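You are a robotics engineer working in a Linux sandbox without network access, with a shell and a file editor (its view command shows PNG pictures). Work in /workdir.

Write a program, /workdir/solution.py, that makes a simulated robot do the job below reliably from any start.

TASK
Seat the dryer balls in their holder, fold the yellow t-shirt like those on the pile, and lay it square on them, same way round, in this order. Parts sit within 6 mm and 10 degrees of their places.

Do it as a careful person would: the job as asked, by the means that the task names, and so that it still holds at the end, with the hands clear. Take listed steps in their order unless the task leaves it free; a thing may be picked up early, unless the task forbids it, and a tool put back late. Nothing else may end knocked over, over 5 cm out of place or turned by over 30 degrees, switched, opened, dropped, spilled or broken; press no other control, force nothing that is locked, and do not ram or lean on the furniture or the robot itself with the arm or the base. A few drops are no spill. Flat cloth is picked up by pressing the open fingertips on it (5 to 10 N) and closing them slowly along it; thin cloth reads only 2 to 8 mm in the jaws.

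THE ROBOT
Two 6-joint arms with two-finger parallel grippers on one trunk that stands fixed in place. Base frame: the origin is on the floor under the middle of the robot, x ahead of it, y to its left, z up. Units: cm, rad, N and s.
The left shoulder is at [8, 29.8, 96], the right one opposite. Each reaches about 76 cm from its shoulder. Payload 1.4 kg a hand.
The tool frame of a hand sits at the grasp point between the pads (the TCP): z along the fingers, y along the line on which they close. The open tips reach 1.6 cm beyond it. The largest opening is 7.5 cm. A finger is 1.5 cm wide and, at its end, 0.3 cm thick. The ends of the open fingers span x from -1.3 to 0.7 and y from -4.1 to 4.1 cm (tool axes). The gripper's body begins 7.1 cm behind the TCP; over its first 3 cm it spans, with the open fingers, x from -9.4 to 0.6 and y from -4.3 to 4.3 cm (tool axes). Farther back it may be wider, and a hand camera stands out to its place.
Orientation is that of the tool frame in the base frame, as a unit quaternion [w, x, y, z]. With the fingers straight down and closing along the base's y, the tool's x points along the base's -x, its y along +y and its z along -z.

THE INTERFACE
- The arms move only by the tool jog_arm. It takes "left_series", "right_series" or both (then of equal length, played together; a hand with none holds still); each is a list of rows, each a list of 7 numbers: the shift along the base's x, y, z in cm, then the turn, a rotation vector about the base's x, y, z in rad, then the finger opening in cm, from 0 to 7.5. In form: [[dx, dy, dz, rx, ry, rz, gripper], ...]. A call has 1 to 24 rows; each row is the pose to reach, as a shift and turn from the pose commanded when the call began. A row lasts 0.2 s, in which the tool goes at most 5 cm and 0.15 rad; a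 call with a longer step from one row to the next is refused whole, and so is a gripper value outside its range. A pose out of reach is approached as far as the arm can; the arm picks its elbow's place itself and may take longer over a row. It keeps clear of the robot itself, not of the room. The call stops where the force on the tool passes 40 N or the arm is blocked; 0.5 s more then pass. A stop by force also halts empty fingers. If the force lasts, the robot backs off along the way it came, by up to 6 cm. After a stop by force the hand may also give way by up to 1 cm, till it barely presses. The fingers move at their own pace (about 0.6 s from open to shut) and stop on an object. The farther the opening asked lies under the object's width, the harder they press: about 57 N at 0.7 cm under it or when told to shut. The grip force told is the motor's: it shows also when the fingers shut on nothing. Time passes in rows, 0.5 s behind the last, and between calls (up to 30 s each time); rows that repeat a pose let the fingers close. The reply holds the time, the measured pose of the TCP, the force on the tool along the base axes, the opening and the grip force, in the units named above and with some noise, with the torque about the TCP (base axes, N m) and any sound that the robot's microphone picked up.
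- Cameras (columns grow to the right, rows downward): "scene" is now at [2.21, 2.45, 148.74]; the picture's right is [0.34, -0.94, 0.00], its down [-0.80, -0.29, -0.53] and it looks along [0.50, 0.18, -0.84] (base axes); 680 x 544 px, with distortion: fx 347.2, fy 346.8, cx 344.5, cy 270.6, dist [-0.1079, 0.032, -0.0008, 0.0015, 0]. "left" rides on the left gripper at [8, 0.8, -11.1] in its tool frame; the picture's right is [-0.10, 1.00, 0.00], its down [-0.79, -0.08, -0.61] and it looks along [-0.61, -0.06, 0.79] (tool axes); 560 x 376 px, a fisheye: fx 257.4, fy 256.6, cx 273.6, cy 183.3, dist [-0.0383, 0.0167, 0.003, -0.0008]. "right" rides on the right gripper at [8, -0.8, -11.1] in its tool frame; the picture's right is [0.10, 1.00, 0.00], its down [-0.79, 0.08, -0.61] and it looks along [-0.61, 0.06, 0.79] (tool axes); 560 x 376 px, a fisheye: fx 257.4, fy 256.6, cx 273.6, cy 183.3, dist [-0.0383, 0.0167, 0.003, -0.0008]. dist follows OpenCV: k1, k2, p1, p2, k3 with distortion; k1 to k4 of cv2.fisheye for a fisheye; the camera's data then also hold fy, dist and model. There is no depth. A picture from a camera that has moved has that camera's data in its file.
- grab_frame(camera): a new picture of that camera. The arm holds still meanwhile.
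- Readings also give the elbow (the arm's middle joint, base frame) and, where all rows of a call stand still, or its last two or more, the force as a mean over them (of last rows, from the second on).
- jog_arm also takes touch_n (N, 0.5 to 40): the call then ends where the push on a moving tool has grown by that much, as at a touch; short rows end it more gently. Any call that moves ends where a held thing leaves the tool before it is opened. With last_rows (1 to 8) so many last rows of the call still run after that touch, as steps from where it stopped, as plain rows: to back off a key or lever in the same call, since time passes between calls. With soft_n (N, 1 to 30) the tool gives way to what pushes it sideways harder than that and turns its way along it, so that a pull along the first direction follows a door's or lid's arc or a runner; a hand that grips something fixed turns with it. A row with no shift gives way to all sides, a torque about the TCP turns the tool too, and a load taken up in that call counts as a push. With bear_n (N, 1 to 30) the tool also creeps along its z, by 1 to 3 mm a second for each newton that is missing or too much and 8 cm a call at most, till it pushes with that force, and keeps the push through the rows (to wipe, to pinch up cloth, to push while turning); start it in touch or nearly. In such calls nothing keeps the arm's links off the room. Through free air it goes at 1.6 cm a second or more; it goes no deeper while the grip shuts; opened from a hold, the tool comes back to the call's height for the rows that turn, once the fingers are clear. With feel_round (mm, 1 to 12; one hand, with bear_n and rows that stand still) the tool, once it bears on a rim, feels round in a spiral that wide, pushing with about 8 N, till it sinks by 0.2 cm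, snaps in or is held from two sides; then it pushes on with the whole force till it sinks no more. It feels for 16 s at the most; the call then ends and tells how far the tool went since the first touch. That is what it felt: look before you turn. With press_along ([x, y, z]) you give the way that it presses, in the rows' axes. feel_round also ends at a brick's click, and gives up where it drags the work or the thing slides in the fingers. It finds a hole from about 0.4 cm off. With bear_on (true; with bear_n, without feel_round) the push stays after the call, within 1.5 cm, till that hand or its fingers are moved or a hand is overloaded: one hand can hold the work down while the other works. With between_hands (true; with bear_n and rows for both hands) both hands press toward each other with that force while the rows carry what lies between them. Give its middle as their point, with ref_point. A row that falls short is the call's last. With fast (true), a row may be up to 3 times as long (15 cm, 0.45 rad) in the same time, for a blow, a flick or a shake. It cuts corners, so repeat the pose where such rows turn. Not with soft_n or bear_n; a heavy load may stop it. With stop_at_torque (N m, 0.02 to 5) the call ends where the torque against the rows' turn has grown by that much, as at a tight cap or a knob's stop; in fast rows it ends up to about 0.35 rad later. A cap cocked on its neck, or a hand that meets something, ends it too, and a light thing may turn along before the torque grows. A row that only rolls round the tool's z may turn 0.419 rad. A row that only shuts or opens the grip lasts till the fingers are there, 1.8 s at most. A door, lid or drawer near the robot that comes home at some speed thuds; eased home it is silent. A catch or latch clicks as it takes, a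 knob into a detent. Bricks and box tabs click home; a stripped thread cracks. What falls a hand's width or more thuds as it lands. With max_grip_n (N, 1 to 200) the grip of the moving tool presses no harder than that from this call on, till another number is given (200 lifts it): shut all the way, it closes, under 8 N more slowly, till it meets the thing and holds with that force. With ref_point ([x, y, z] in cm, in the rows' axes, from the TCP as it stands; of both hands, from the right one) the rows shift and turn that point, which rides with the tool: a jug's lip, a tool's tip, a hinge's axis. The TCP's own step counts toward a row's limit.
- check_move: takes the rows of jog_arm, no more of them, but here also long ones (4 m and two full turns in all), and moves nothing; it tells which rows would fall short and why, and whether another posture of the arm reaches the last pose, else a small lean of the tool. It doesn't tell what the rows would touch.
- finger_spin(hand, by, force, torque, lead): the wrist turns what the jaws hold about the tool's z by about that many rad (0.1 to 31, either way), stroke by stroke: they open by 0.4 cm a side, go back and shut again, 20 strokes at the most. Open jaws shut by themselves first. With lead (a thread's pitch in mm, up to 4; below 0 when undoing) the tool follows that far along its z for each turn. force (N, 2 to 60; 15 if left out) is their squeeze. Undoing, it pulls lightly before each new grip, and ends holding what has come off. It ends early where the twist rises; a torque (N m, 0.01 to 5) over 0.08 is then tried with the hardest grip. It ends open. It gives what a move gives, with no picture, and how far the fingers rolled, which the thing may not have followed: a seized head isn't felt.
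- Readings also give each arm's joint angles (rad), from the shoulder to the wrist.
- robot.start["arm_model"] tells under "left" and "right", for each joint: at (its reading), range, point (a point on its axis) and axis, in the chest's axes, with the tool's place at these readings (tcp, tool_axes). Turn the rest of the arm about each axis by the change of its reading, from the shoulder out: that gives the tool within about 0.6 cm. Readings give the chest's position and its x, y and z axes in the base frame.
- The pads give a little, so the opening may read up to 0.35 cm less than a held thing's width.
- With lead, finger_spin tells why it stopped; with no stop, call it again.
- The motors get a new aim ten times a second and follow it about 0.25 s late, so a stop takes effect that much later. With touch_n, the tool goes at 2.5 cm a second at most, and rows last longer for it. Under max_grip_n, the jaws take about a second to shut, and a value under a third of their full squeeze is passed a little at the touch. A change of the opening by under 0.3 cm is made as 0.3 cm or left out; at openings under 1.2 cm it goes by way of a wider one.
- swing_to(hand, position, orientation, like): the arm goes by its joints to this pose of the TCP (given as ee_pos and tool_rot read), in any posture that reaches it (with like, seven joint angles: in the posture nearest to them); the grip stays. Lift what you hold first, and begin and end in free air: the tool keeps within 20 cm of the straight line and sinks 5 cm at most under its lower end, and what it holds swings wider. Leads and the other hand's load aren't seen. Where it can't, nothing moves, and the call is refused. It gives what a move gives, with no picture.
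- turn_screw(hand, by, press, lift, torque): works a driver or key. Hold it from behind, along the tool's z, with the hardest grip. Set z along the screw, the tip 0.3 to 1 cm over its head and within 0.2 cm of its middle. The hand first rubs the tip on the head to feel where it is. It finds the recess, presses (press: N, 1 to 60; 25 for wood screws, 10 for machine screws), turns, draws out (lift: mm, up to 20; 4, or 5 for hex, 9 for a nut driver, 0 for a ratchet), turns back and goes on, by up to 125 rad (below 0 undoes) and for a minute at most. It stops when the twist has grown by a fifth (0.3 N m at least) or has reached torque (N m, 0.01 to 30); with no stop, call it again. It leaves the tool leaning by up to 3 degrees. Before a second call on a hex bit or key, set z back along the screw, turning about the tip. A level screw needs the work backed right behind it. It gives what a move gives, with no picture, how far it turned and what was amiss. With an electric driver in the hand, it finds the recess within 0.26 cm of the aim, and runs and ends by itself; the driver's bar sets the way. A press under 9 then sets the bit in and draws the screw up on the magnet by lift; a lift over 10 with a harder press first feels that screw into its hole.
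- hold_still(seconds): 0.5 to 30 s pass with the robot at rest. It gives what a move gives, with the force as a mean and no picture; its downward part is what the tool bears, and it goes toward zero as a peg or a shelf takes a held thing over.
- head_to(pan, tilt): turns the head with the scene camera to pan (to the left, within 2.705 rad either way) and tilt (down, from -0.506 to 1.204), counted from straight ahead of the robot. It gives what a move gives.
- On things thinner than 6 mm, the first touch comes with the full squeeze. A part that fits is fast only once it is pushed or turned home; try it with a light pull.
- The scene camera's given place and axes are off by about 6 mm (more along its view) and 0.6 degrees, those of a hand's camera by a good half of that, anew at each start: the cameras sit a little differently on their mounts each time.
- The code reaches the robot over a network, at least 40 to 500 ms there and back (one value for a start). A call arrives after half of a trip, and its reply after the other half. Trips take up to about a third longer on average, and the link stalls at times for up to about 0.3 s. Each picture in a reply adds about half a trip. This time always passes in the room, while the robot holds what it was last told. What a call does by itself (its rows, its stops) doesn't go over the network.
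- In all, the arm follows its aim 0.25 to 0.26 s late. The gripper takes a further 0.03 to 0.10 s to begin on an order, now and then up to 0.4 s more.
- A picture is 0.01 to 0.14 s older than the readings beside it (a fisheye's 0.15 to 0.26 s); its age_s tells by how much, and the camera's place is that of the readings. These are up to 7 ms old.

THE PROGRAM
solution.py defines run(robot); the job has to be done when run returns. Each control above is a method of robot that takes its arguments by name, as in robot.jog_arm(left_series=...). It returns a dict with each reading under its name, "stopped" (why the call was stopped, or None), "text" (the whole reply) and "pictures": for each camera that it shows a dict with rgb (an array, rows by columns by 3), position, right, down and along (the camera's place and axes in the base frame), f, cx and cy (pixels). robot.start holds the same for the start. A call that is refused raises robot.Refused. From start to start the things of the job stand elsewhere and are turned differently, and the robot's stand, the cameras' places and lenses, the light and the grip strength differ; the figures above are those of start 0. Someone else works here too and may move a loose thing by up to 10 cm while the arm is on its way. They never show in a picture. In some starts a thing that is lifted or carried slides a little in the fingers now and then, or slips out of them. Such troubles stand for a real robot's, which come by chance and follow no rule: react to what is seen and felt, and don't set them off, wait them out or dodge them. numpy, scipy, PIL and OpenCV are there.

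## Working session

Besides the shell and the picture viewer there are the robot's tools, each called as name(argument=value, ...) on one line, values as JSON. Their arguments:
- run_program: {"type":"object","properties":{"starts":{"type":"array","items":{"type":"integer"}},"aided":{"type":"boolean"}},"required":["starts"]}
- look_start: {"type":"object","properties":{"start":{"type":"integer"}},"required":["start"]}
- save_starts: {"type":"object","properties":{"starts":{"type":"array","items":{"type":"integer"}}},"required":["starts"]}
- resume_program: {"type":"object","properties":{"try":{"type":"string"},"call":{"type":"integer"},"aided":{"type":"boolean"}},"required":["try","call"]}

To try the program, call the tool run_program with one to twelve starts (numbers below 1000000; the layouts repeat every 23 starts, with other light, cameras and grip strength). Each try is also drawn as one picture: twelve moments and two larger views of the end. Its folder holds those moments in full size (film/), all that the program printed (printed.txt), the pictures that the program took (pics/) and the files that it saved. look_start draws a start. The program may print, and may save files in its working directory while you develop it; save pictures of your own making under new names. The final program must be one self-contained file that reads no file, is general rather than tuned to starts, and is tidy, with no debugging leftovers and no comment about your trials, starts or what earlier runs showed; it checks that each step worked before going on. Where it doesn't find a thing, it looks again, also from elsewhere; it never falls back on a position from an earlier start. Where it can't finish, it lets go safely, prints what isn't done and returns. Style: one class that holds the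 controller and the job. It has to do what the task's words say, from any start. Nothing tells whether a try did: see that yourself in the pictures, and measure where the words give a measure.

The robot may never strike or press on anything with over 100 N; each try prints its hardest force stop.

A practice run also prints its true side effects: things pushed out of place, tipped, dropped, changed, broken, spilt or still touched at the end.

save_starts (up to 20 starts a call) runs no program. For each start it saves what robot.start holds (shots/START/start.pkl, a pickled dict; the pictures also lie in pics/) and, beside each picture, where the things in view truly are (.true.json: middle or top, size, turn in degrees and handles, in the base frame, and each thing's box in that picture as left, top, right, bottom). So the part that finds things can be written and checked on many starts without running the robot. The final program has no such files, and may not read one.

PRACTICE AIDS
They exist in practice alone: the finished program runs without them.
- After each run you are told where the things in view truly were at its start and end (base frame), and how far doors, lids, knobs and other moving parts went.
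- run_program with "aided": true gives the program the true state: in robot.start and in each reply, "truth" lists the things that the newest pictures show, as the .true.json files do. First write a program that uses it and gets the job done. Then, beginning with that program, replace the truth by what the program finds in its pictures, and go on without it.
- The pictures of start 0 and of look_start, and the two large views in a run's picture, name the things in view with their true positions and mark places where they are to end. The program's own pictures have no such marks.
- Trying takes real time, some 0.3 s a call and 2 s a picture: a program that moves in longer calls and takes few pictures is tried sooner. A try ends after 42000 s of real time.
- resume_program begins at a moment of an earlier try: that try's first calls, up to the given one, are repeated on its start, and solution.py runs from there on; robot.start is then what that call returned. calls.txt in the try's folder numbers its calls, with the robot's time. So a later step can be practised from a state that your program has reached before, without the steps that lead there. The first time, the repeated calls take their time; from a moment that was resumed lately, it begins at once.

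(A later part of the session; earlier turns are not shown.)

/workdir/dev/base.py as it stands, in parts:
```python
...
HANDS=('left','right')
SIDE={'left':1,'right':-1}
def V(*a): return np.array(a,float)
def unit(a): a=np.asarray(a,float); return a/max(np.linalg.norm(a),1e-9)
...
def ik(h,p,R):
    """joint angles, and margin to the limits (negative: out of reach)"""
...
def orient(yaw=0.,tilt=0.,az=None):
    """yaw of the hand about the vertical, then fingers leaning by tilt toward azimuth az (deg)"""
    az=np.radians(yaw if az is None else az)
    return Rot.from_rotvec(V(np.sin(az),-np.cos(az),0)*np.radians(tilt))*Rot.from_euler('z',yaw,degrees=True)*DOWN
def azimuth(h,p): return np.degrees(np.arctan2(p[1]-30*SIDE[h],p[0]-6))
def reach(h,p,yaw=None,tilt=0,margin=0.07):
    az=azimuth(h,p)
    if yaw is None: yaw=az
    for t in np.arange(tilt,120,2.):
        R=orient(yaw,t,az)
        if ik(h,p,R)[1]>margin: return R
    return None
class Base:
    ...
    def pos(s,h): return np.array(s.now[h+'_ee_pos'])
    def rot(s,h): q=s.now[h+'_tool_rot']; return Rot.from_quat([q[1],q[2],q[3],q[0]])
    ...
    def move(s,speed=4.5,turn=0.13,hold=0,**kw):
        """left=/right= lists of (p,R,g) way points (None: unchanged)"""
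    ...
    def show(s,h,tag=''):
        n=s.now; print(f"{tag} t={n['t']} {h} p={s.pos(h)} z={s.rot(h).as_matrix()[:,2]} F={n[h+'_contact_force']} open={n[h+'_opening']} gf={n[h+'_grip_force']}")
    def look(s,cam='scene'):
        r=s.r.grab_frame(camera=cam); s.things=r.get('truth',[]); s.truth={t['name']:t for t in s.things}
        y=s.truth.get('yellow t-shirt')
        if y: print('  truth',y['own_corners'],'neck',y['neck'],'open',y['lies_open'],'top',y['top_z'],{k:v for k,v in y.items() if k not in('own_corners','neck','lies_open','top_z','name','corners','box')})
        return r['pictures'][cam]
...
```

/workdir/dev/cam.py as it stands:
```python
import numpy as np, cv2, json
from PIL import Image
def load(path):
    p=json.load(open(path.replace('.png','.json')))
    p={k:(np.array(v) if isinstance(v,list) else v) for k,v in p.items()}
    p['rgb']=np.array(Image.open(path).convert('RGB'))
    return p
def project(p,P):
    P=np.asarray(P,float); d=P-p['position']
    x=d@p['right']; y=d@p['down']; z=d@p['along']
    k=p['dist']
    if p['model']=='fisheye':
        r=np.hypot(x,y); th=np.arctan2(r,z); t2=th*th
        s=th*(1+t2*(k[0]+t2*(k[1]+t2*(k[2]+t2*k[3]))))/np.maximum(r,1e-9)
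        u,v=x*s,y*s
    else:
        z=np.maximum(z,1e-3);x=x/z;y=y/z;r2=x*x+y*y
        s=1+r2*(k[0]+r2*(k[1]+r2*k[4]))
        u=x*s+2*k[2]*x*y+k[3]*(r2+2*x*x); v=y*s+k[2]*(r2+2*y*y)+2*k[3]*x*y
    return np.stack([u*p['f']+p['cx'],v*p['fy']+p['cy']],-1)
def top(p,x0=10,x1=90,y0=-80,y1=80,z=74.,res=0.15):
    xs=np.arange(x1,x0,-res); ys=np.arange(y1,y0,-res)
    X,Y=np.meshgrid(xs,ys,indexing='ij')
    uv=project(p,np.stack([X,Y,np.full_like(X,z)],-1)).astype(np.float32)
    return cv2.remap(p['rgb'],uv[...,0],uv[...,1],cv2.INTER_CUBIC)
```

View /tmp/a.png

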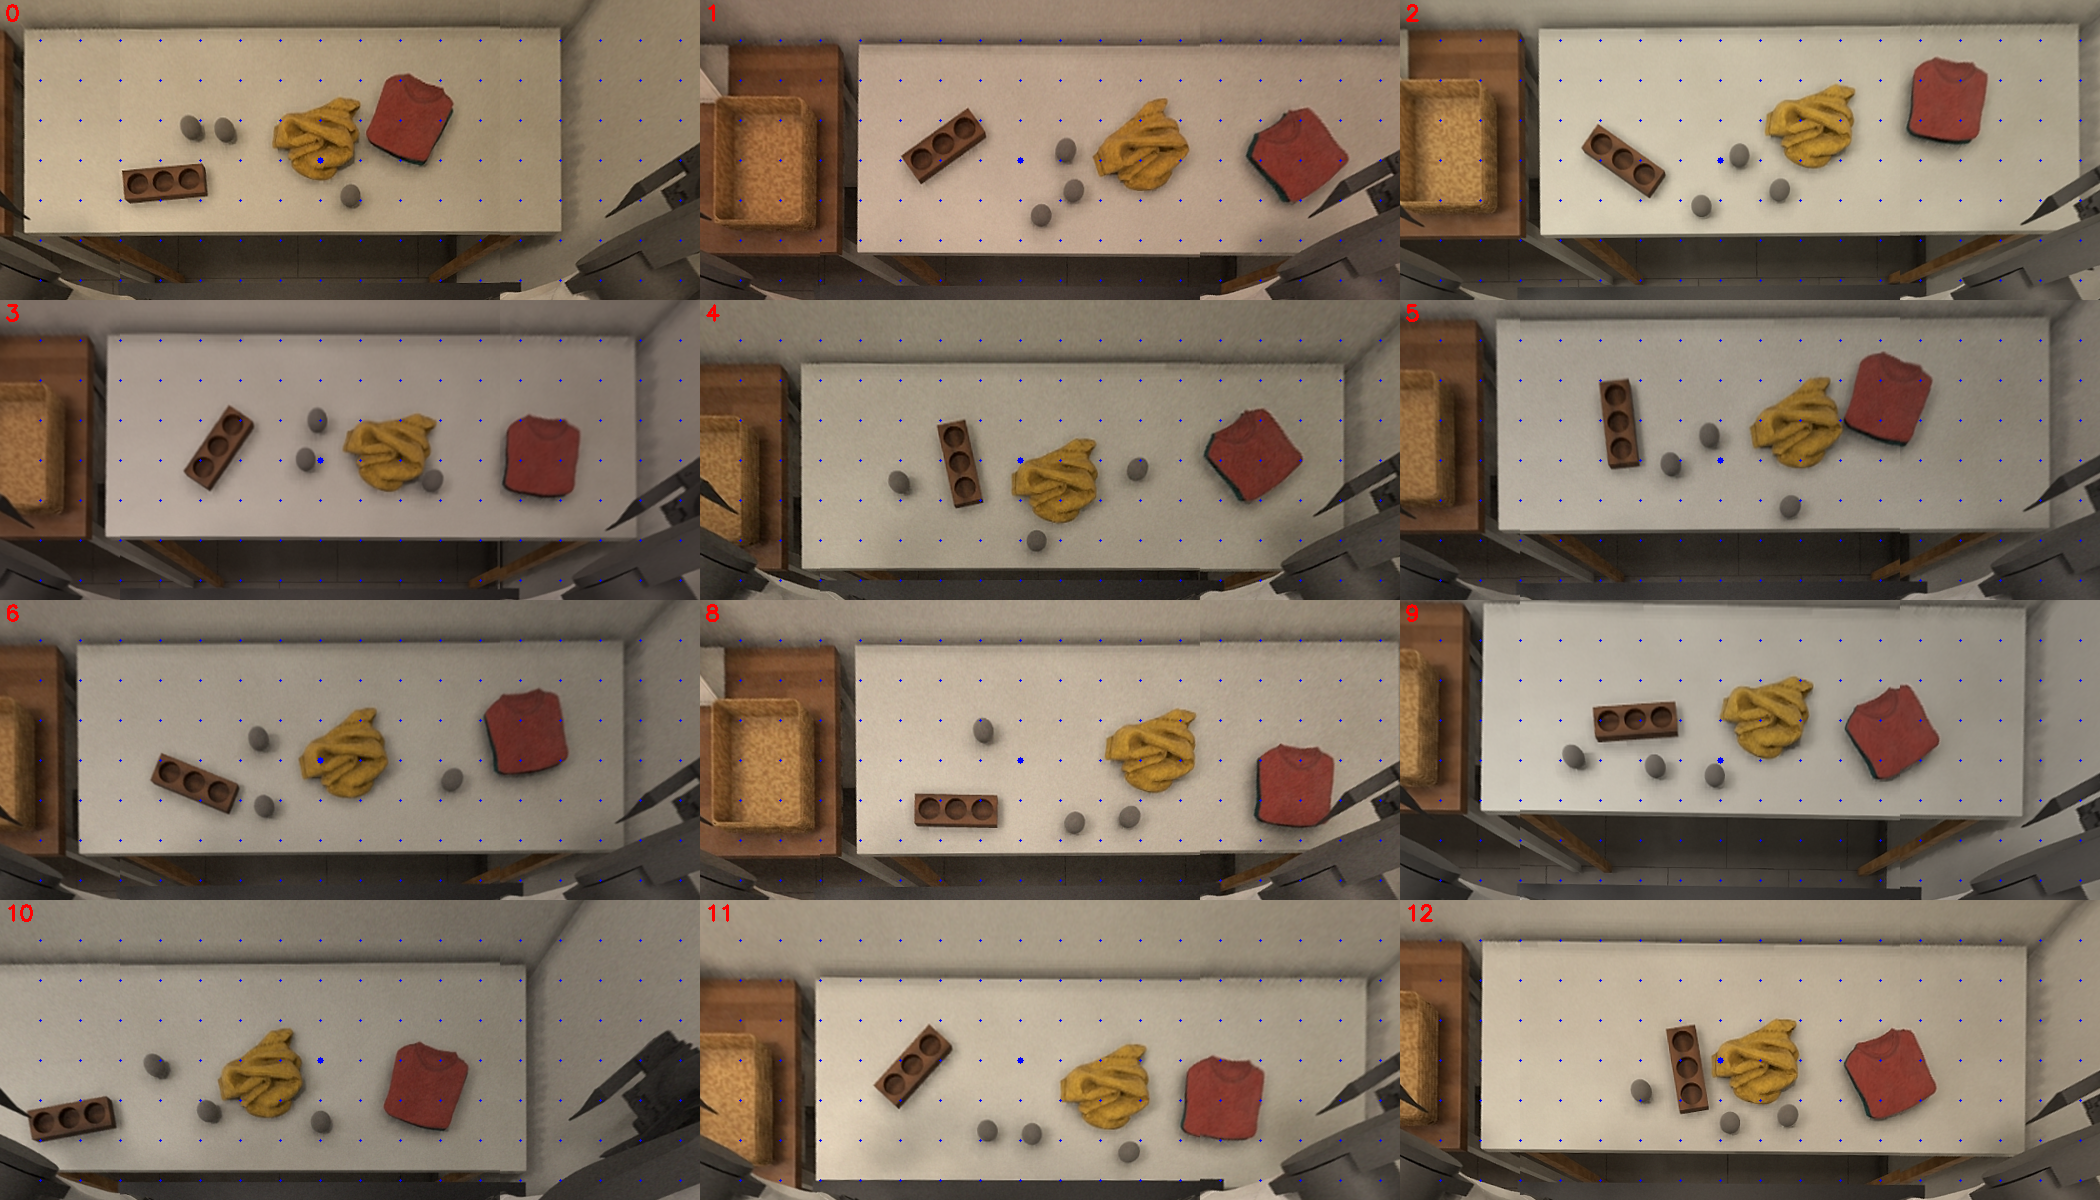

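```bash
cd /workdir; cat >> dev/base.py <<'EOF'
import os,builtins
START=int(os.getcwd().split('start')[-1].split('_')[0]) if 'start' in os.getcwd() else -1
_log=open('log.txt','a') if START>=0 else None
def print(*a):
    builtins.print(*a,file=_log,flush=True)
TZ=74.0
def level(h,p,yaw=None,span=90,margin=0.1,maxtilt=44,mintilt=0):
    """hand with a level closing line, as near to yaw and as upright as reach allows"""
    az=azimuth(h,p)
    if yaw is None: yaw=az
    best=None
    for y in np.arange(-span,span+1,5.):
        for t in np.arange(mintilt,maxtilt+1,2.):
            R=orient(yaw+y,t)
            if ik(h,p,R)[1]>margin:
                c=abs(y)+t
                if best is None or c<best[0]: best=(c,R)
                break
    return best and best[1]
def keep(h,p,R,margin=0.07):
    """R, leaned outward no more than reach needs"""
    az=np.radians(azimuth(h,p))
    for t in np.arange(0,120,2.):
        Q=Rot.from_rotvec(V(np.sin(az),-np.cos(az),0)*np.radians(t))*R
        if ik(h,p,Q)[1]>margin: return Q
    print('no reach',h,p); return reach(h,p) or R
TIP=V(-0.3,0,1.6)
def tcp(tip,R): return np.asarray(tip,float)-R.apply(TIP)
class B2(Base):
    def tip(s,h): return s.pos(h)+s.rot(h).apply(TIP)
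    def park(s,*hands):
        hands=hands or HANDS
        P={h:V(24,42*SIDE[h],100) for h in hands}
        s.move(**{h:[(V(*s.pos(h)[:2],max(s.pos(h)[2],88)),keep(h,V(*s.pos(h)[:2],max(s.pos(h)[2],88)),s.rot(h)),None),(P[h],reach(h,P[h],tilt=6),None)] for h in hands},speed=4.9,turn=0.147)
    def pinch(s,pts,w=4.0,press=0.6,over=8,pics=False):
        """pts: hand -> (xy,yaw)"""
        R={h:level(h,V(*p[:2],75.5),y) for h,(p,y) in pts.items()}
        P={h:tcp(V(*p[:2],TZ),R[h]) for h,(p,y) in pts.items()}
        s.move(**{h:[(P[h]+V(0,0,over),keep(h,P[h]+V(0,0,over),R[h]),w),(P[h]+V(0,0,2.5),R[h],w)] for h in pts})
        for h in pts:
            s.show(h,'above'); print('   err',s.pos(h)-P[h]-V(0,0,2.5))
            if pics: s.look(h)
        s.move(**{h:[(P[h]-V(0,0,press),R[h],w)]*2+[(None,None,g) for g in np.linspace(w,0,6)[1:]] for h in pts},speed=1.1,hold=1)
        for h in pts: s.show(h,'closed'); print('   tip',s.tip(h))
        return R
    def balls(s):
        s.look()
        H=s.truth['ball holder']; a=np.radians(H['yaw']+90); c=V(*H['centre'])
        cups=[c+k*6.4*V(np.cos(a),np.sin(a),0) for k in(-1,0,1)]
        bs=sorted([V(*t['centre']) for t in s.things if t['name']=='dryer ball'],key=lambda b:-b[1])
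        first=bs[0].copy()
        def carry(h,a,b,ya,yb,dz):
            Ra=level(h,a,ya); Rb=level(h,b,yb)
            s.move(**{h:[(a+V(0,0,12),keep(h,a+V(0,0,12),Ra),7.5),(a+V(0,0,.6),Ra,7.5)]})
            s.move(**{h:(a+V(0,0,.3),Ra,4.0)},hold=2); s.show(h,'ball')
            s.move(**{h:[(a+V(0,0,12),keep(h,a+V(0,0,12),Ra),None),(b+V(0,0,12),keep(h,b+V(0,0,12),Rb),None),(b+V(0,0,2.5),Rb,None)]})
            s.move(**{h:[(b+V(0,0,dz),Rb,None),(None,None,None),(None,None,6.5),(None,None,None),(None,None,None)]},speed=1)
            s.move(**{h:(b+V(0,0,12),keep(h,b+V(0,0,12),Rb),None)})
        for b,cup in zip(bs,cups):
            if np.hypot(b[0]-6,b[1]-30)>58:
                m=V(first[0],0,76.3)
                carry('right',b,m,None,None,.4); s.park('right'); b=m
            y=(H['yaw']+90-azimuth('left',cup)+90)%180-90+azimuth('left',cup)
            carry('left',b,V(cup[0],cup[1],77),None,y,.7); 
            if cup is not cups[0]: s.park('left')
        s.park()
    def own(s): y=s.truth['yellow t-shirt']; return np.array(y['own_corners']),V(*y['neck'])
    def to(s,speed=4.5,hold=0,**kw):
        """move the tips through points, keeping the hand as near its orientation as reach allows"""
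        a={}
        for h in HANDS:
            if h in kw:
                pts=kw.pop(h); R=s.R0[h]; a[h]=[]
                for p in (pts if isinstance(pts,list) else [pts]):
                    Q=keep(h,tcp(p,R),R); a[h].append((tcp(p,Q),Q,None))
        r=s.move(speed=speed,hold=hold,**a,**kw)
        for h in a: s.show(h,'to')
        return r
    def drop(s,*hands,w=5):
        s.move(**{h:[(None,None,w)]*3+[(s.pos(h)+V(0,0,8),keep(h,s.pos(h)+V(0,0,8),s.rot(h)),w)] for h in hands})
EOF
cat > dev/e3.py <<'EOF'
def run(robot):
    t0=time.time()
    b=B2(robot); b.park(); robot.head_to(pan=0.0,tilt=0.95); b.balls(); b.look()
    print('balls done',time.time()-t0,b.now['t'])
    var=START//23
    oc,n=b.own(); c=V(*b.truth['yellow t-shirt']['centre']); far=V(*b.truth['yellow t-shirt']['corners'][3])
    nk=n+unit(c-n)*2.0; sl=far+unit(c-far)*2.0
    def airgrab(h,p,tilt=60,yaw=None):
        R=orient(azimuth(h,p) if yaw is None else yaw,tilt); z=R.as_matrix()[:,2]
        b.move(**{h:[(p-z*12,R,7.5),(p+z*0.5,R,7.5)]}); b.look(h); b.look()
        b.move(**{h:(None,None,0)},hold=3); b.show(h,'air'); b.R0[h]=orient(azimuth(h,p),0)
    if var==0:   # collar and sleeve tip, two hands
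        b.R0=b.pinch({'left':(nk,-60),'right':(sl,30)}); b.look()
        b.to(left=V(48,0,92),right=V(48,-17,92)); b.look()
        b.to(left=V(50,0,112),right=V(50,-18,112)); b.look(); b.look('left')
        b.to(left=[V(54,0,105),V(42,0,88),V(26,0,77)],right=[V(54,-18,105),V(42,-18,88),V(26,-18,77)]); b.look()
        b.drop('left','right'); b.park(); b.look()
    if var==1:   # hang by the sleeve tip
        b.R0=b.pinch({'right':(sl,30)})
        b.to(right=[V(*sl[:2],90),V(45,-22,122)]); b.look(); 
        oc,n=b.own(); k=np.argmin(oc[:,2])
        b.to(right=[V(40,-28,118),V(40,-10,92),V(40,14,77)]); b.look()
        b.drop('right'); b.park(); b.look()
    if var==2:   # hang by the neck, drag out
        b.R0=b.pinch({'right':(nk,60)})
        b.to(right=[V(*nk[:2],90),V(50,-10,112)]); b.look()
        b.to(right=[V(56,-10,107),V(44,-10,88),V(25,-10,77)]); b.look()
        b.drop('right'); b.park(); b.look()
        oc,n=b.own(); o=sorted(oc[2:],key=lambda p:-p[1])
        b.R0=b.pinch({'left':(o[0],-45),'right':(o[1],45)}); b.look()
        m=(o[0]+o[1])/2
        b.to(left=[o[0]+V(0,2,5),V(48,m[1]+16,112)],right=[o[1]+V(0,-2,5),V(48,m[1]-16,112)]); b.look()
    if var==3:   # hang by the neck, take a sleeve end in the air
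        b.R0=b.pinch({'right':(nk,60)})
        b.to(right=[V(*nk[:2],90),V(45,-5,115)]); b.look()
        oc,n=b.own(); p=max(oc[2:],key=lambda p:p[1])
        airgrab('left',p+V(0,0,1),70)
        b.to(left=V(45,13,115)); b.look()
        b.move(right=(None,None,5),hold=2); b.park('right'); b.to(left=V(45,5,124)); b.look()
    if var==4:   # hang by the neck, take the lowest point
        b.R0=b.pinch({'right':(nk,60)})
        b.to(right=[V(*nk[:2],90),V(45,-5,124)]); b.look()
        oc,n=b.own(); p=max(oc[:2],key=lambda p:p[1])
        airgrab('left',p+V(0,0,1),45)
        b.to(left=V(45,15,112),right=V(45,-15,112)); b.look()
        b.move(right=(None,None,5),hold=2); b.park('right'); b.to(left=V(45,5,124)); b.look()
        b.to(left=[V(40,-25,118),V(40,-8,92),V(40,14,77)]); b.look()
        b.drop('left'); b.park(); b.look()
    if var==5:   # collar and sleeve tip, laid away from the robot with a swing
        b.R0=b.pinch({'left':(nk,-60),'right':(sl,30)})
        b.to(left=[V(*nk[:2],85),V(30,0,112)],right=[V(*sl[:2],85),V(30,-19,112)]); b.look()
        b.to(left=[V(22,0,106),V(36,0,86),V(56,0,77)],right=[V(22,-19,106),V(36,-19,86),V(56,-19,77)]); b.look()
        b.drop('left','right'); b.park(); b.look()
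    print('done',time.time()-t0,b.now['t'])
EOF
cat dev/base.py dev/e3.py > solution.py
cat > dev/mock.py <<'EOF'
"""kinematic stand-in to catch errors before a slow run"""
import pickle,json,numpy as np,sys,os
from scipy.spatial.transform import Rotation as Rot
class Refused(Exception): pass
class Mock:
    Refused=Refused
    def __init__(s,st,ik):
        s.start=pickle.load(open(f'/workdir/shots/{st%23}/start.pkl','rb')); s.n=dict(s.start); s.ik=ik
        th={}
        for c in ['scene','left','right']:
            for t in json.load(open(f'/workdir/shots/{st%23}/pics/000_{c}.true.json'))['things']: th[(t['name'],tuple(t['centre']))]=t
        s.truth=list(th.values())
    def jog_arm(s,**kw):
        n=dict(s.n)
        for h in('left','right'):
            rows=kw.get(h+'_series')
            if not rows: continue
            assert len(rows)<=24
            p=np.array(n[h+'_ee_pos']);q=n[h+'_tool_rot'];R=Rot.from_quat([*q[1:],q[0]]); pr=np.zeros(7); f=3 if kw.get('fast') else 1
            bad=[]
            for r in np.array(rows):
                assert np.linalg.norm(r[:3]-pr[:3])<=5*f and (Rot.from_rotvec(r[3:6])*Rot.from_rotvec(pr[3:6]).inv()).magnitude()<=.15*f and 0<=r[6]<=7.5
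                pr=r; m=s.ik(h,p+r[:3],Rot.from_rotvec(r[3:6])*R)
                if m[1]<0: bad.append((np.round(p+r[:3]),round(m[1],2),m[0]))
            if bad: print('UNREACH',h,len(bad),min(bad,key=lambda b:b[1]))
            q=(Rot.from_rotvec(pr[3:6])*R).as_quat(); n[h+'_ee_pos']=list(p+pr[:3]); n[h+'_tool_rot']=[q[3],*q[:3]]; n[h+'_opening']=max(pr[6],.3); N=len(rows)
        n['t']=round(n['t']+N*.2+.7,1); s.n=n; return n
    def head_to(s,**kw): return s.n
    def hold_still(s,**kw): return s.n
    def grab_frame(s,camera): return {'pictures':s.start['pictures'],'truth':s.truth}
if __name__=='__main__':
    for st in map(int,sys.argv[1:]):
        g={}; exec(open('/workdir/solution.py').read(),g); g['START']=st
        g['print']=lambda *a: print(*a) if a and a[0] in('no reach','done','balls done') else None
        print('==',st); g['run'](Mock(st,g['ik']))
EOF
python3 dev/mock.py 11 34 57 80 103 126
```

```text
== 11
balls done 0.08105921745300293 56.5
done 0.13776874542236328 74.8
== 34
balls done 0.07847833633422852 56.5
done 0.10021638870239258 74.3
== 57
balls done 0.0765984058380127 56.5
done 0.1443169116973877 83.2
== 80
balls done 0.07401704788208008 56.5
done 0.09870004653930664 80.6
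== 103
balls done 0.0756063461303711 56.5
done 0.11103653907775879 91.1
== 126
balls done 0.07645535469055176 56.5
done 0.13113141059875488 74.5
```

run_program(starts=[11,34,57,80,103,126], aided=true)

```text
start 11: the program ran to its end; ended at 84 s after 41 calls; force stops 0; side effects: none; picture: runs/007_start11/film.png
truly, at the start (base frame, cm): ball holder middle [46.2, 25.7, 75.0], turned 48.0 degrees; dryer ball middle [30.3, 7.5, 76.3], turned 116.0 degrees; dryer ball middle [29.5, -3.2, 76.3], turned -178.0 degrees; dryer ball middle [25.2, -26.8, 76.3], turned 162.0 degrees; yellow t-shirt middle [41.0, -22.5, 76.4], its own corners (two of the hem, then the upper outer ends) [[39.3, -20.3, 74.2], [35.1, -15.7, 74.3], [37.2, -14.9, 74.4], [46.5, -27.1, 74.1]], the middle of its top edge [41.8, -10.5, 74.2], 26% lying open; folded red t-shirt middle [38.0, -48.9, 77.0], turned -97.0 degrees; folded teal t-shirt middle [38.4, -49.6, 75.0], turned -100.0 degrees
truly, at the end (base frame, cm): ball holder middle [46.2, 25.7, 75.0], turned 48.0 degrees; dryer ball middle [51.1, 21.0, 76.9], turned 117.0 degrees; dryer ball middle [46.5, 25.4, 76.9], turned -164.0 degrees; dryer ball middle [41.3, 30.0, 77.0], turned -147.0 degrees; yellow t-shirt middle [34.6, -9.2, 75.3], its own corners (two of the hem, then the upper outer ends) [[41.1, -26.2, 74.2], [39.6, -4.2, 74.1], [44.4, -4.4, 75.7], [26.4, -19.6, 76.1]], the middle of its top edge [23.6, 1.7, 75.5], 55% lying open; folded red t-shirt middle [38.0, -48.9, 77.0], turned -97.0 degrees; folded teal t-shirt middle [38.4, -49.6, 75.0], turned -100.0 degrees

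start 34: the program ran to its end; ended at 79 s after 37 calls; force stops 0; side effects: none; picture: runs/007_start34/film.png
truly, at the start (base frame, cm): ball holder middle [46.2, 25.7, 75.0], turned 48.0 degrees; dryer ball middle [30.3, 7.5, 76.3], turned 116.0 degrees; dryer ball middle [29.5, -3.2, 76.3], turned -178.0 degrees; dryer ball middle [25.2, -26.8, 76.3], turned 162.0 degrees; yellow t-shirt middle [41.0, -22.5, 76.4], its own corners (two of the hem, then the upper outer ends) [[39.3, -20.3, 74.2], [35.1, -15.7, 74.3], [37.2, -14.9, 74.4], [46.5, -27.1, 74.1]], the middle of its top edge [41.8, -10.5, 74.2], 26% lying open; folded red t-shirt middle [38.0, -48.9, 77.0], turned -97.0 degrees; folded teal t-shirt middle [38.4, -49.6, 75.0], turned -100.0 degrees
truly, at the end (base frame, cm): ball holder middle [46.2, 25.7, 75.0], turned 48.0 degrees; dryer ball middle [50.7, 21.1, 76.9], turned 117.0 degrees; dryer ball middle [46.2, 25.7, 76.9], turned -165.0 degrees; dryer ball middle [41.3, 30.4, 77.0], turned -137.0 degrees; yellow t-shirt middle [40.5, -4.0, 75.3], its own corners (two of the hem, then the upper outer ends) [[44.8, -8.6, 76.0], [31.4, -21.2, 75.2], [40.9, -21.3, 74.1], [39.9, 9.2, 78.0]], the middle of its top edge [40.9, -2.0, 74.1], 39% lying open; folded red t-shirt middle [38.0, -48.9, 77.0], turned -97.0 degrees; folded teal t-shirt middle [38.4, -49.6, 75.0], turned -100.0 degrees

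start 57: the program ran to its end; ended at 87 s after 42 calls; force stops 0; side effects: none; picture: runs/007_start57/film.png
truly, at the start (base frame, cm): ball holder middle [46.2, 25.7, 75.0], turned 48.0 degrees; dryer ball middle [30.3, 7.5, 76.3], turned 116.0 degrees; dryer ball middle [29.5, -3.2, 76.3], turned -178.0 degrees; dryer ball middle [25.2, -26.8, 76.3], turned 162.0 degrees; yellow t-shirt middle [41.0, -22.5, 76.4], its own corners (two of the hem, then the upper outer ends) [[39.3, -20.3, 74.2], [35.1, -15.7, 74.3], [37.2, -14.9, 74.4], [46.5, -27.1, 74.1]], the middle of its top edge [41.8, -10.5, 74.2], 26% lying open; folded red t-shirt middle [38.0, -48.9, 77.0], turned -97.0 degrees; folded teal t-shirt middle [38.4, -49.6, 75.0], turned -100.0 degrees
truly, at the end (base frame, cm): ball holder middle [46.2, 25.7, 75.0], turned 48.0 degrees; dryer ball middle [50.6, 21.6, 76.9], turned 115.0 degrees; dryer ball middle [46.5, 25.4, 76.9], turned -165.0 degrees; dryer ball middle [41.2, 30.3, 77.0], turned -151.0 degrees; yellow t-shirt middle [36.9, -14.4, 75.7], its own corners (two of the hem, then the upper outer ends) [[53.7, -11.0, 75.2], [46.7, -14.4, 74.2], [33.8, -10.0, 74.1], [42.0, -9.8, 74.4]], the middle of its top edge [22.2, -9.4, 76.8], 32% lying open; folded red t-shirt middle [38.0, -48.9, 77.0], turned -97.0 degrees; folded teal t-shirt middle [38.4, -49.6, 75.0], turned -100.0 degrees

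start 80: the program ran to its end; ended at 103 s after 42 calls; force stops 0; side effects: none; picture: runs/007_start80/film.png
truly, at the start (base frame, cm): ball holder middle [46.2, 25.7, 75.0], turned 48.0 degrees; dryer ball middle [30.3, 7.5, 76.3], turned 116.0 degrees; dryer ball middle [29.5, -3.2, 76.3], turned -178.0 degrees; dryer ball middle [25.2, -26.8, 76.3], turned 162.0 degrees; yellow t-shirt middle [41.0, -22.5, 76.4], its own corners (two of the hem, then the upper outer ends) [[39.3, -20.3, 74.2], [35.1, -15.7, 74.3], [37.2, -14.9, 74.4], [46.5, -27.1, 74.1]], the middle of its top edge [41.8, -10.5, 74.2], 26% lying open; folded red t-shirt middle [38.0, -48.9, 77.0], turned -97.0 degrees; folded teal t-shirt middle [38.4, -49.6, 75.0], turned -100.0 degrees
truly, at the end (base frame, cm): ball holder middle [46.2, 25.7, 75.0], turned 48.0 degrees; dryer ball middle [50.9, 21.6, 76.9], turned 116.0 degrees; dryer ball middle [46.3, 25.6, 76.9], turned -165.0 degrees; dryer ball middle [41.1, 30.3, 77.1], turned -146.0 degrees; yellow t-shirt middle [43.9, -4.9, 76.6], its own corners (two of the hem, then the upper outer ends) [[44.8, -8.1, 74.2], [37.9, -5.1, 74.4], [35.3, -4.7, 74.2], [48.5, -0.6, 74.1]], the middle of its top edge [43.2, 1.2, 74.2], 22% lying open; folded red t-shirt middle [38.0, -48.9, 77.0], turned -97.0 degrees; folded teal t-shirt middle [38.4, -49.6, 75.0], turned -100.0 degrees

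start 103: the program ran to its end; ended at 93 s after 47 calls; force stops 0; side effects: none; picture: runs/007_start103/film.png
truly, at the start (base frame, cm): ball holder middle [46.2, 25.7, 75.0], turned 48.0 degrees; dryer ball middle [30.3, 7.5, 76.3], turned 116.0 degrees; dryer ball middle [29.5, -3.2, 76.3], turned -178.0 degrees; dryer ball middle [25.2, -26.8, 76.3], turned 162.0 degrees; yellow t-shirt middle [41.0, -22.5, 76.4], its own corners (two of the hem, then the upper outer ends) [[39.3, -20.3, 74.2], [35.1, -15.7, 74.3], [37.2, -14.9, 74.4], [46.5, -27.1, 74.1]], the middle of its top edge [41.8, -10.5, 74.2], 26% lying open; folded red t-shirt middle [38.0, -48.9, 77.0], turned -97.0 degrees; folded teal t-shirt middle [38.4, -49.6, 75.0], turned -100.0 degrees
truly, at the end (base frame, cm): ball holder middle [46.2, 25.7, 75.0], turned 48.0 degrees; dryer ball middle [50.7, 21.5, 76.9], turned 116.0 degrees; dryer ball middle [46.3, 25.5, 76.9], turned -165.0 degrees; dryer ball middle [41.7, 29.6, 77.0], turned -145.0 degrees; yellow t-shirt middle [43.5, -15.5, 76.4], its own corners (two of the hem, then the upper outer ends) [[41.2, -21.4, 74.2], [38.6, -14.6, 74.2], [37.0, -12.7, 74.1], [50.3, -13.0, 74.1]], the middle of its top edge [44.5, -9.5, 74.1], 24% lying open; folded red t-shirt middle [38.0, -48.9, 77.0], turned -97.0 degrees; folded teal t-shirt middle [38.4, -49.6, 75.0], turned -100.0 degrees

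start 126: the program ran to its end; ended at 95 s after 37 calls; force stops 0; side effects: none; picture: runs/007_start126/film.png
truly, at the start (base frame, cm): ball holder middle [46.2, 25.7, 75.0], turned 48.0 degrees; dryer ball middle [30.3, 7.5, 76.3], turned 116.0 degrees; dryer ball middle [29.5, -3.2, 76.3], turned -178.0 degrees; dryer ball middle [25.2, -26.8, 76.3], turned 162.0 degrees; yellow t-shirt middle [41.0, -22.5, 76.4], its own corners (two of the hem, then the upper outer ends) [[39.3, -20.3, 74.2], [35.1, -15.7, 74.3], [37.2, -14.9, 74.4], [46.5, -27.1, 74.1]], the middle of its top edge [41.8, -10.5, 74.2], 26% lying open; folded red t-shirt middle [38.0, -48.9, 77.0], turned -97.0 degrees; folded teal t-shirt middle [38.4, -49.6, 75.0], turned -100.0 degrees
truly, at the end (base frame, cm): ball holder middle [46.2, 25.7, 75.0], turned 47.0 degrees; dryer ball middle [50.9, 21.7, 76.9], turned 116.0 degrees; dryer ball middle [46.2, 25.7, 76.9], turned -164.0 degrees; dryer ball middle [41.7, 29.6, 76.9], turned -146.0 degrees; yellow t-shirt middle [43.6, -9.1, 74.9], its own corners (two of the hem, then the upper outer ends) [[31.6, -23.1, 74.4], [23.4, -5.7, 74.2], [35.3, 2.7, 76.6], [53.4, -20.5, 74.1]], the middle of its top edge [57.2, 1.9, 74.9], 71% lying open; folded red t-shirt middle [38.0, -48.9, 77.0], turned -97.0 degrees; folded teal t-shirt middle [38.4, -49.6, 75.0], turned -100.0 degrees
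```

```bash
cd /workdir; for s in 11 34 57 80 103 126; do echo "=== $s"; sed -n '/balls done/,$p' runs/007_start$s/log.txt | cut -c1-170; done
```

```text
=== 11
balls done 176.68601942062378 58.3
above t=62.4 left p=[ 41.44 -11.89  78.38] z=[ 0.16 -0.27 -0.95] F=[1.2, -0.2, -0.2] open=4.03 gf=0.1
   err [ 0.16 -0.1   0.45]
above t=62.4 right p=[ 50.54 -28.47  78.46] z=[-0. -0. -1.] F=[3.0, -0.1, -1.0] open=4.0 gf=0.0
   err [0.09 0.06 0.36]
closed t=70.9 left p=[ 41.58 -12.3   76.42] z=[ 0.16 -0.3  -0.94] F=[-0.9, -0.2, 5.7] open=0.25 gf=50.9
   tip [ 41.98 -13.02  75.02]
closed t=70.9 right p=[ 50.28 -28.45  75.93] z=[ 0.    0.01 -1.  ] F=[0.3, 0.9, 3.9] open=0.4 gf=54.8
   tip [ 50.54 -28.29  74.33]
  truth [[39.3, -20.3, 74.2], [35.1, -15.7, 74.4], [37.2, -14.9, 74.3], [46.6, -28.5, 74.1]] neck [41.5, -11.5, 75.2] open 0.24 top 80.5 {'centre': [41.2, -22.6, 76.1]}
to t=73.0 left p=[47.11  1.56 90.69] z=[ 0.13 -0.24 -0.96] F=[-1.3, 0.1, -1.1] open=0.25 gf=51.1
to t=73.0 right p=[ 47.97 -17.35  91.81] z=[ 0.06  0.02 -1.  ] F=[-1.8, 0.5, -1.2] open=0.4 gf=54.1
  truth [[39.8, -16.9, 74.2], [33.1, -14.6, 74.2], [39.9, -4.9, 74.1], [47.1, -18.8, 86.8]] neck [46.8, 2.0, 89.6] open 0.27 top 91.9 {'centre': [43.9, -11.5, 81.2]}
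to t=74.9 left p=[ 49.36   0.85 112.66] z=[ 0.53 -0.52 -0.67] F=[-2.2, 2.1, -4.2] open=0.25 gf=51.7
to t=74.9 right p=[ 48.56 -18.2  113.3 ] z=[ 0.58  0.16 -0.8 ] F=[3.6, 1.9, 2.6] open=0.4 gf=53.6
  truth [[46.4, -24.7, 88.8], [44.6, -4.6, 78.2], [51.4, -0.7, 90.3], [50.1, -19.3, 107.9]] neck [49.4, 0.8, 111.4] open 0.18 top 113.6 {'centre': [49.8, -8.6, 99.3]}
  truth [[45.6, -24.1, 88.8], [44.1, -4.8, 78.5], [50.3, -0.3, 90.3], [50.1, -19.3, 108.1]] neck [49.4, 0.8, 111.4] open 0.19 top 113.8 {'centre': [49.6, -8.6, 99.4]}
to t=78.4 left p=[25.88  0.68 79.59] z=[ 0.18 -0.29 -0.94] F=[1.5, -2.1, -0.9] open=0.25 gf=50.7
to t=78.4 right p=[ 26.23 -18.1   78.91] z=[ 0.02  0.01 -1.  ] F=[1.7, 1.2, -0.4] open=0.4 gf=54.0
  truth [[41.1, -26.2, 74.2], [39.6, -4.2, 74.1], [44.4, -4.4, 75.7], [27.0, -19.6, 76.0]] neck [25.9, 1.5, 78.4] open 0.49 top 79.3 {'centre': [35.2, -9.2, 75.7]}
  truth [[41.1, -26.2, 74.2], [39.6, -4.2, 74.1], [44.4, -4.4, 75.7], [26.4, -19.6, 76.1]] neck [23.6, 1.7, 75.5] open 0.55 top 79.3 {'centre': [34.6, -9.2, 75.3]}
done 874.0633940696716 84.0
=== 34
balls done 186.12823867797852 59.3
above t=62.4 right p=[ 50.37 -28.64  78.23] z=[ 0.   -0.01 -1.  ] F=[0.5, -0.9, 0.7] open=3.96 gf=0.0
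   err [-0.08 -0.11  0.13]
closed t=65.9 right p=[ 50.28 -28.33  75.94] z=[-0.01  0.   -1.  ] F=[-1.2, 0.5, 4.2] open=0.4 gf=59.1
   tip [ 50.52 -28.18  74.34]
to t=69.1 right p=[ 43.63 -22.54 121.18] z=[ 0.76  0.16 -0.62] F=[-1.5, -1.1, -4.7] open=0.4 gf=58.7
  truth [[46.8, -29.7, 97.0], [39.1, -17.9, 81.9], [46.4, -19.6, 81.8], [46.0, -25.2, 117.9]] neck [44.9, -14.7, 102.2] open 0.15 top 121.6 {'centre': [44.9, -21.4, 100.9
to t=73.2 right p=[39.64 13.08 78.86] z=[ 0.21  0.23 -0.95] F=[-3.2, -4.9, 0.9] open=0.36 gf=58.8
  truth [[44.8, -8.5, 76.0], [31.4, -21.2, 75.3], [40.9, -21.3, 74.1], [39.3, 10.6, 77.9]] neck [40.9, -2.0, 74.1] open 0.39 top 78.8 {'centre': [40.5, -3.9, 75.4]}
  truth [[44.8, -8.6, 76.0], [31.4, -21.2, 75.2], [40.9, -21.3, 74.1], [39.9, 9.2, 78.0]] neck [40.9, -2.0, 74.1] open 0.39 top 78.4 {'centre': [40.5, -4.0, 75.3]}
done 791.3853166103363 78.8
=== 57
balls done 185.83748483657837 58.1
above t=62.0 right p=[ 41.71 -12.9   78.32] z=[-0.  0. -1.] F=[0.9, 0.8, 0.7] open=3.97 gf=0.1
   err [ 0.19 -0.18  0.22]
closed t=70.1 right p=[ 41.78 -12.69  76.02] z=[ 0.01 -0.01 -1.  ] F=[-0.2, 0.1, 5.4] open=0.81 gf=6.5
   tip [ 41.95 -12.45  74.42]
to t=72.8 right p=[ 48.3  -10.25 110.69] z=[ 0.55  0.27 -0.79] F=[-3.0, -0.6, -3.5] open=0.4 gf=49.2
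  truth [[49.7, -10.7, 77.1], [45.0, -13.8, 77.2], [42.7, -7.5, 89.9], [50.2, -6.2, 91.0]] neck [48.6, -7.4, 108.2] open 0.12 top 110.6 {'centre': [48.7, -11.6, 94.5]}
to t=76.2 right p=[ 25.29 -10.48  79.59] z=[ 0.03  0.   -1.  ] F=[0.9, 0.3, -1.0] open=0.37 gf=48.7
  truth [[53.6, -11.0, 75.2], [46.7, -14.4, 74.2], [33.8, -10.0, 74.1], [41.9, -9.8, 74.5]] neck [24.2, -9.0, 77.4] open 0.3 top 80.1 {'centre': [36.9, -14.3, 75.8]}
  truth [[53.7, -11.0, 75.2], [46.7, -14.4, 74.2], [33.8, -10.0, 74.1], [42.0, -9.8, 74.4]] neck [22.2, -9.4, 76.8] open 0.32 top 79.4 {'centre': [36.9, -14.4, 75.7]}
!! left hand out of reach, approached as far as the arm can row 11 (row 11: the arm would meet the other arm; short by 1.8 cm and 0.035 rad)
!! right hand out of reach, approached as far as the arm can row 11 (row 11: the arm would meet the other arm; short by 1.0 cm and 0.035 rad)
above t=84.6 left p=[38.15  0.38 86.49] z=[ 0.19 -0.13 -0.97] F=[2.2, -1.0, -0.5] open=3.97 gf=0.1
   err [-3.37  9.7   8.51]
above t=84.6 right p=[ 31.97 -16.02  86.7 ] z=[ 0.02 -0.   -1.  ] F=[-0.1, -1.1, -0.4] open=3.97 gf=0.0
   err [-1.62 -5.81  8.6 ]
stopped: stopped in row 1 (left hand): the arm was blocked (arm near the other arm); the commanded pose is now the measured one
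closed t=85.4 left p=[38.22  0.4  86.43] z=[ 0.19 -0.13 -0.97] F=[0.4, -1.6, -0.3] open=3.97 gf=0.0
   tip [38.77  0.06 84.94]
closed t=85.4 right p=[ 31.97 -16.02  86.65] z=[ 0.02 -0.   -1.  ] F=[0.4, -0.6, -0.2] open=3.97 gf=0.0
   tip [ 32.26 -15.87  85.06]
  truth [[53.7, -11.0, 75.2], [46.7, -14.4, 74.2], [33.8, -10.0, 74.1], [42.0, -9.8, 74.4]] neck [22.2, -9.4, 76.8] open 0.32 top 79.4 {'centre': [36.9, -14.4, 75.7]}
!! left hand out of reach, approached as far as the arm can row 1 (row 1: the arm would meet the other arm; short by 2.3 cm and 0.07 rad)
!! right hand out of reach, approached as far as the arm can row 1 (row 1: the arm would meet the other arm; short by 1.3 cm and 0.052 rad)
stopped: stopped in row 1 (left hand): the arm was blocked (arm near the other arm); the commanded pose is now the measured one
to t=86.4 left p=[38.3   0.38 86.38] z=[ 0.19 -0.13 -0.97] F=[0.9, -0.1, -0.1] open=0.0 gf=45.7
to t=86.4 right p=[ 31.97 -16.03  86.61] z=[ 0.02 -0.   -1.  ] F=[0.1, -0.2, -0.3] open=0.0 gf=45.6
  truth [[53.7, -11.0, 75.2], [46.7, -14.4, 74.2], [33.8, -10.0, 74.1], [42.0, -9.8, 74.4]] neck [22.2, -9.4, 76.8] open 0.32 top 79.4 {'centre': [36.9, -14.4, 75.7]}
done 817.7338478565216 86.4
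=== 80
balls done 201.1820342540741 66.9
above t=71.6 right p=[ 41.82 -12.84  78.52] z=[ 0.  0. -1.] F=[-1.9, -1.0, 1.1] open=3.95 gf=0.0
   err [ 0.3  -0.12  0.42]
closed t=80.6 right p=[ 41.81 -12.8   76.07] z=[ 0.01 -0.   -1.  ] F=[-0.3, 0.4, 5.8] open=0.66 gf=8.0
   tip [ 41.97 -12.54  74.47]
to t=83.6 right p=[ 43.45  -5.82 114.15] z=[ 0.56  0.38 -0.74] F=[2.8, 1.8, 1.8] open=0.35 gf=59.2
  truth [[46.2, -8.6, 80.8], [40.7, -4.8, 80.9], [38.7, -4.7, 93.4], [46.2, -1.3, 94.5]] neck [43.3, -3.4, 111.5] open 0.11 top 114.1 {'centre': [43.7, -6.9, 98.0]}
  truth [[46.5, -10.2, 80.9], [42.2, -5.1, 81.0], [40.1, -4.8, 93.2], [47.7, -3.1, 94.4]] neck [43.4, -3.3, 111.4] open 0.12 top 114.1 {'centre': [44.1, -7.6, 98.1]}
  truth [[46.7, -10.5, 81.0], [42.2, -5.7, 80.9], [40.1, -5.0, 93.2], [47.7, -3.1, 94.4]] neck [43.4, -3.3, 111.4] open 0.12 top 114.1 {'centre': [44.1, -7.7, 98.1]}
air t=92.2 left p=[46.49 -1.79 95.23] z=[ 0.74 -0.58 -0.34] F=[-0.2, -0.5, 0.9] open=0.0 gf=42.9
to t=94.4 left p=[ 43.72  13.5  116.2 ] z=[ 0.59 -0.26 -0.76] F=[-2.6, 1.4, -2.9] open=0.0 gf=43.2
  truth [[45.3, -8.5, 80.7], [39.9, -5.1, 80.8], [38.6, -4.9, 93.3], [46.8, -1.8, 94.4]] neck [43.3, -3.3, 111.4] open 0.11 top 114.1 {'centre': [43.5, -7.0, 98.0]}
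to t=102.2 left p=[ 43.98   6.16 124.24] z=[ 0.75 -0.48 -0.45] F=[-1.0, 0.5, -2.5] open=0.0 gf=43.3
  truth [[44.8, -8.1, 74.2], [37.9, -5.1, 74.4], [35.3, -4.7, 74.2], [48.5, -0.6, 74.1]] neck [43.2, 1.2, 74.2] open 0.22 top 81.0 {'centre': [43.9, -4.9, 76.6]}
done 983.0890753269196 102.2
=== 103
balls done 178.4821593761444 57.4
above t=61.1 right p=[ 41.69 -12.82  78.19] z=[ 0.  0. -1.] F=[0.0, -0.3, 0.2] open=3.97 gf=0.0
   err [ 0.17 -0.1   0.09]
closed t=64.7 right p=[ 41.92 -12.74  76.04] z=[ 0.01 -0.01 -1.  ] F=[0.7, 0.4, 6.0] open=0.41 gf=58.6
   tip [ 42.09 -12.5   74.44]
to t=67.9 right p=[ 43.15  -5.73 122.64] z=[ 0.72  0.48 -0.5 ] F=[-1.8, -1.4, -3.3] open=0.38 gf=58.9
  truth [[47.9, -7.9, 89.2], [42.8, -2.6, 89.1], [41.1, -1.7, 101.9], [48.8, 0.2, 104.1]] neck [43.8, -2.4, 121.0] open 0.11 top 122.8 {'centre': [44.3, -5.7, 106.6]}
  truth [[47.8, -9.9, 89.3], [42.5, -5.6, 88.7], [42.7, -4.2, 101.7], [48.8, 0.2, 104.1]] neck [43.7, -2.4, 121.0] open 0.12 top 122.9 {'centre': [44.3, -6.6, 106.6]}
  truth [[47.6, -9.5, 89.2], [42.4, -5.6, 88.7], [42.7, -4.2, 101.8], [48.9, 0.2, 104.1]] neck [43.7, -2.4, 121.0] open 0.11 top 122.9 {'centre': [44.3, -6.5, 106.6]}
air t=73.8 left p=[43.1  -2.55 89.89] z=[ 0.52 -0.48 -0.71] F=[-0.2, 0.4, 0.2] open=0.0 gf=43.4
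to t=76.0 left p=[ 43.64  15.19 113.01] z=[ 0.52 -0.2  -0.83] F=[-1.9, -0.2, -1.3] open=0.0 gf=43.2
to t=76.0 right p=[ 44.17 -15.74 113.78] z=[ 0.51  0.2  -0.84] F=[-3.5, -1.5, -4.2] open=0.38 gf=59.4
  truth [[44.4, -20.4, 80.8], [41.0, -15.1, 80.6], [40.0, -13.2, 93.8], [47.4, -13.3, 94.1]] neck [44.6, -12.9, 111.0] open 0.11 top 113.8 {'centre': [43.4, -17.2, 98.0]}
to t=82.8 left p=[ 43.98   6.05 124.27] z=[ 0.75 -0.48 -0.45] F=[1.6, -1.4, 4.0] open=0.0 gf=43.6
  truth [[41.2, -21.4, 74.2], [38.6, -14.6, 74.2], [37.0, -12.7, 74.1], [50.3, -13.0, 74.1]] neck [44.5, -9.5, 74.1] open 0.24 top 81.1 {'centre': [43.5, -15.5, 76.4]}
to t=88.0 left p=[39.86 14.1  78.86] z=[ 0.01 -0.01 -1.  ] F=[-0.1, -0.2, 1.0] open=0.0 gf=43.6
  truth [[41.2, -21.4, 74.2], [38.6, -14.6, 74.2], [37.0, -12.7, 74.1], [50.3, -13.0, 74.1]] neck [44.5, -9.5, 74.1] open 0.24 top 81.1 {'centre': [43.5, -15.5, 76.4]}
  truth [[41.2, -21.4, 74.2], [38.6, -14.6, 74.2], [37.0, -12.7, 74.1], [50.3, -13.0, 74.1]] neck [44.5, -9.5, 74.1] open 0.24 top 81.1 {'centre': [43.5, -15.5, 76.4]}
done 839.1403894424438 93.0
=== 126
balls done 205.87861800193787 66.1
above t=71.0 left p=[ 41.36 -11.81  77.96] z=[ 0.16 -0.27 -0.95] F=[1.3, -1.2, 0.6] open=4.01 gf=0.0
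   err [ 0.08 -0.02  0.03]
above t=71.0 right p=[ 50.44 -28.64  78.28] z=[ 0.  0. -1.] F=[-3.5, -0.5, 0.9] open=4.05 gf=0.1
   err [-0.01 -0.11  0.18]
closed t=80.0 left p=[ 41.56 -12.56  76.54] z=[ 0.17 -0.31 -0.94] F=[-1.3, 1.2, 4.3] open=0.22 gf=57.1
   tip [ 41.96 -13.29  75.14]
closed t=80.0 right p=[ 50.39 -28.39  75.93] z=[-0.01  0.01 -1.  ] F=[-0.8, -0.2, 3.1] open=0.34 gf=59.5
   tip [ 50.63 -28.23  74.33]
to t=83.2 left p=[ 29.03   1.38 111.08] z=[ 0.25 -0.39 -0.89] F=[-1.0, 1.2, -3.3] open=0.22 gf=57.5
to t=83.2 right p=[ 29.3  -19.13 111.97] z=[ 0.46  0.22 -0.86] F=[-0.2, 0.5, -1.4] open=0.34 gf=59.1
  truth [[24.3, -21.4, 87.2], [26.6, -8.0, 77.0], [25.6, -1.1, 88.7], [30.7, -20.4, 106.7]] neck [28.9, 1.7, 110.1] open 0.18 top 112.4 {'centre': [29.6, -9.2, 97.7]}
to t=87.7 left p=[55.42  0.75 78.63] z=[ 0.24 -0.32 -0.92] F=[-4.4, 1.7, 0.0] open=0.22 gf=57.4
to t=87.7 right p=[ 54.98 -19.04  78.79] z=[ 0.14  0.02 -0.99] F=[-5.6, -0.5, 0.2] open=0.34 gf=58.8
  truth [[31.6, -23.0, 74.4], [23.4, -5.7, 74.2], [35.3, 2.5, 76.7], [53.4, -20.8, 74.1]] neck [55.3, 1.0, 77.7] open 0.69 top 79.6 {'centre': [43.6, -9.2, 75.3]}
  truth [[31.6, -23.1, 74.4], [23.4, -5.7, 74.2], [35.3, 2.7, 76.6], [53.4, -20.5, 74.1]] neck [57.2, 1.9, 74.9] open 0.71 top 78.0 {'centre': [43.6, -9.1, 74.9]}
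done 885.5856068134308 94.5
```

```bash
cd /workdir; cat > dev/sheet.py <<'EOF'
"""sheet.py run[:n] ... : last n scene pictures of each run, a row each"""
import sys,glob,os
sys.path.insert(0,'/workdir/dev')
from cam import *
rows=[]
for a in sys.argv[1:]:
    r,n=a.split(':'); fs=sorted(glob.glob(f'/workdir/runs/{r}/pics/*_scene.png'))
    fs=fs[-int(n):] if n.isdigit() else eval('fs['+n.replace('~',':')+']')
    for f in fs:
        im=load(f)['rgb'][120:400,230:510].copy(); im=cv2.resize(im,(400,400),interpolation=cv2.INTER_CUBIC)
        cv2.putText(im,r[-8:]+' '+os.path.basename(f)[:3],(5,15),0,0.5,(255,0,0),1); rows.append(im)
while len(rows)%5: rows.append(rows[0]*0)
Image.fromarray(np.vstack([np.hstack(rows[i:i+5]) for i in range(0,len(rows),5)])).save('/tmp/a.png')
EOF
python3 dev/sheet.py 007_start11:5 007_start126:3 007_start34:3 007_start57:-5~-2 007_start80:-4~-3
```

```text
(no output)
```

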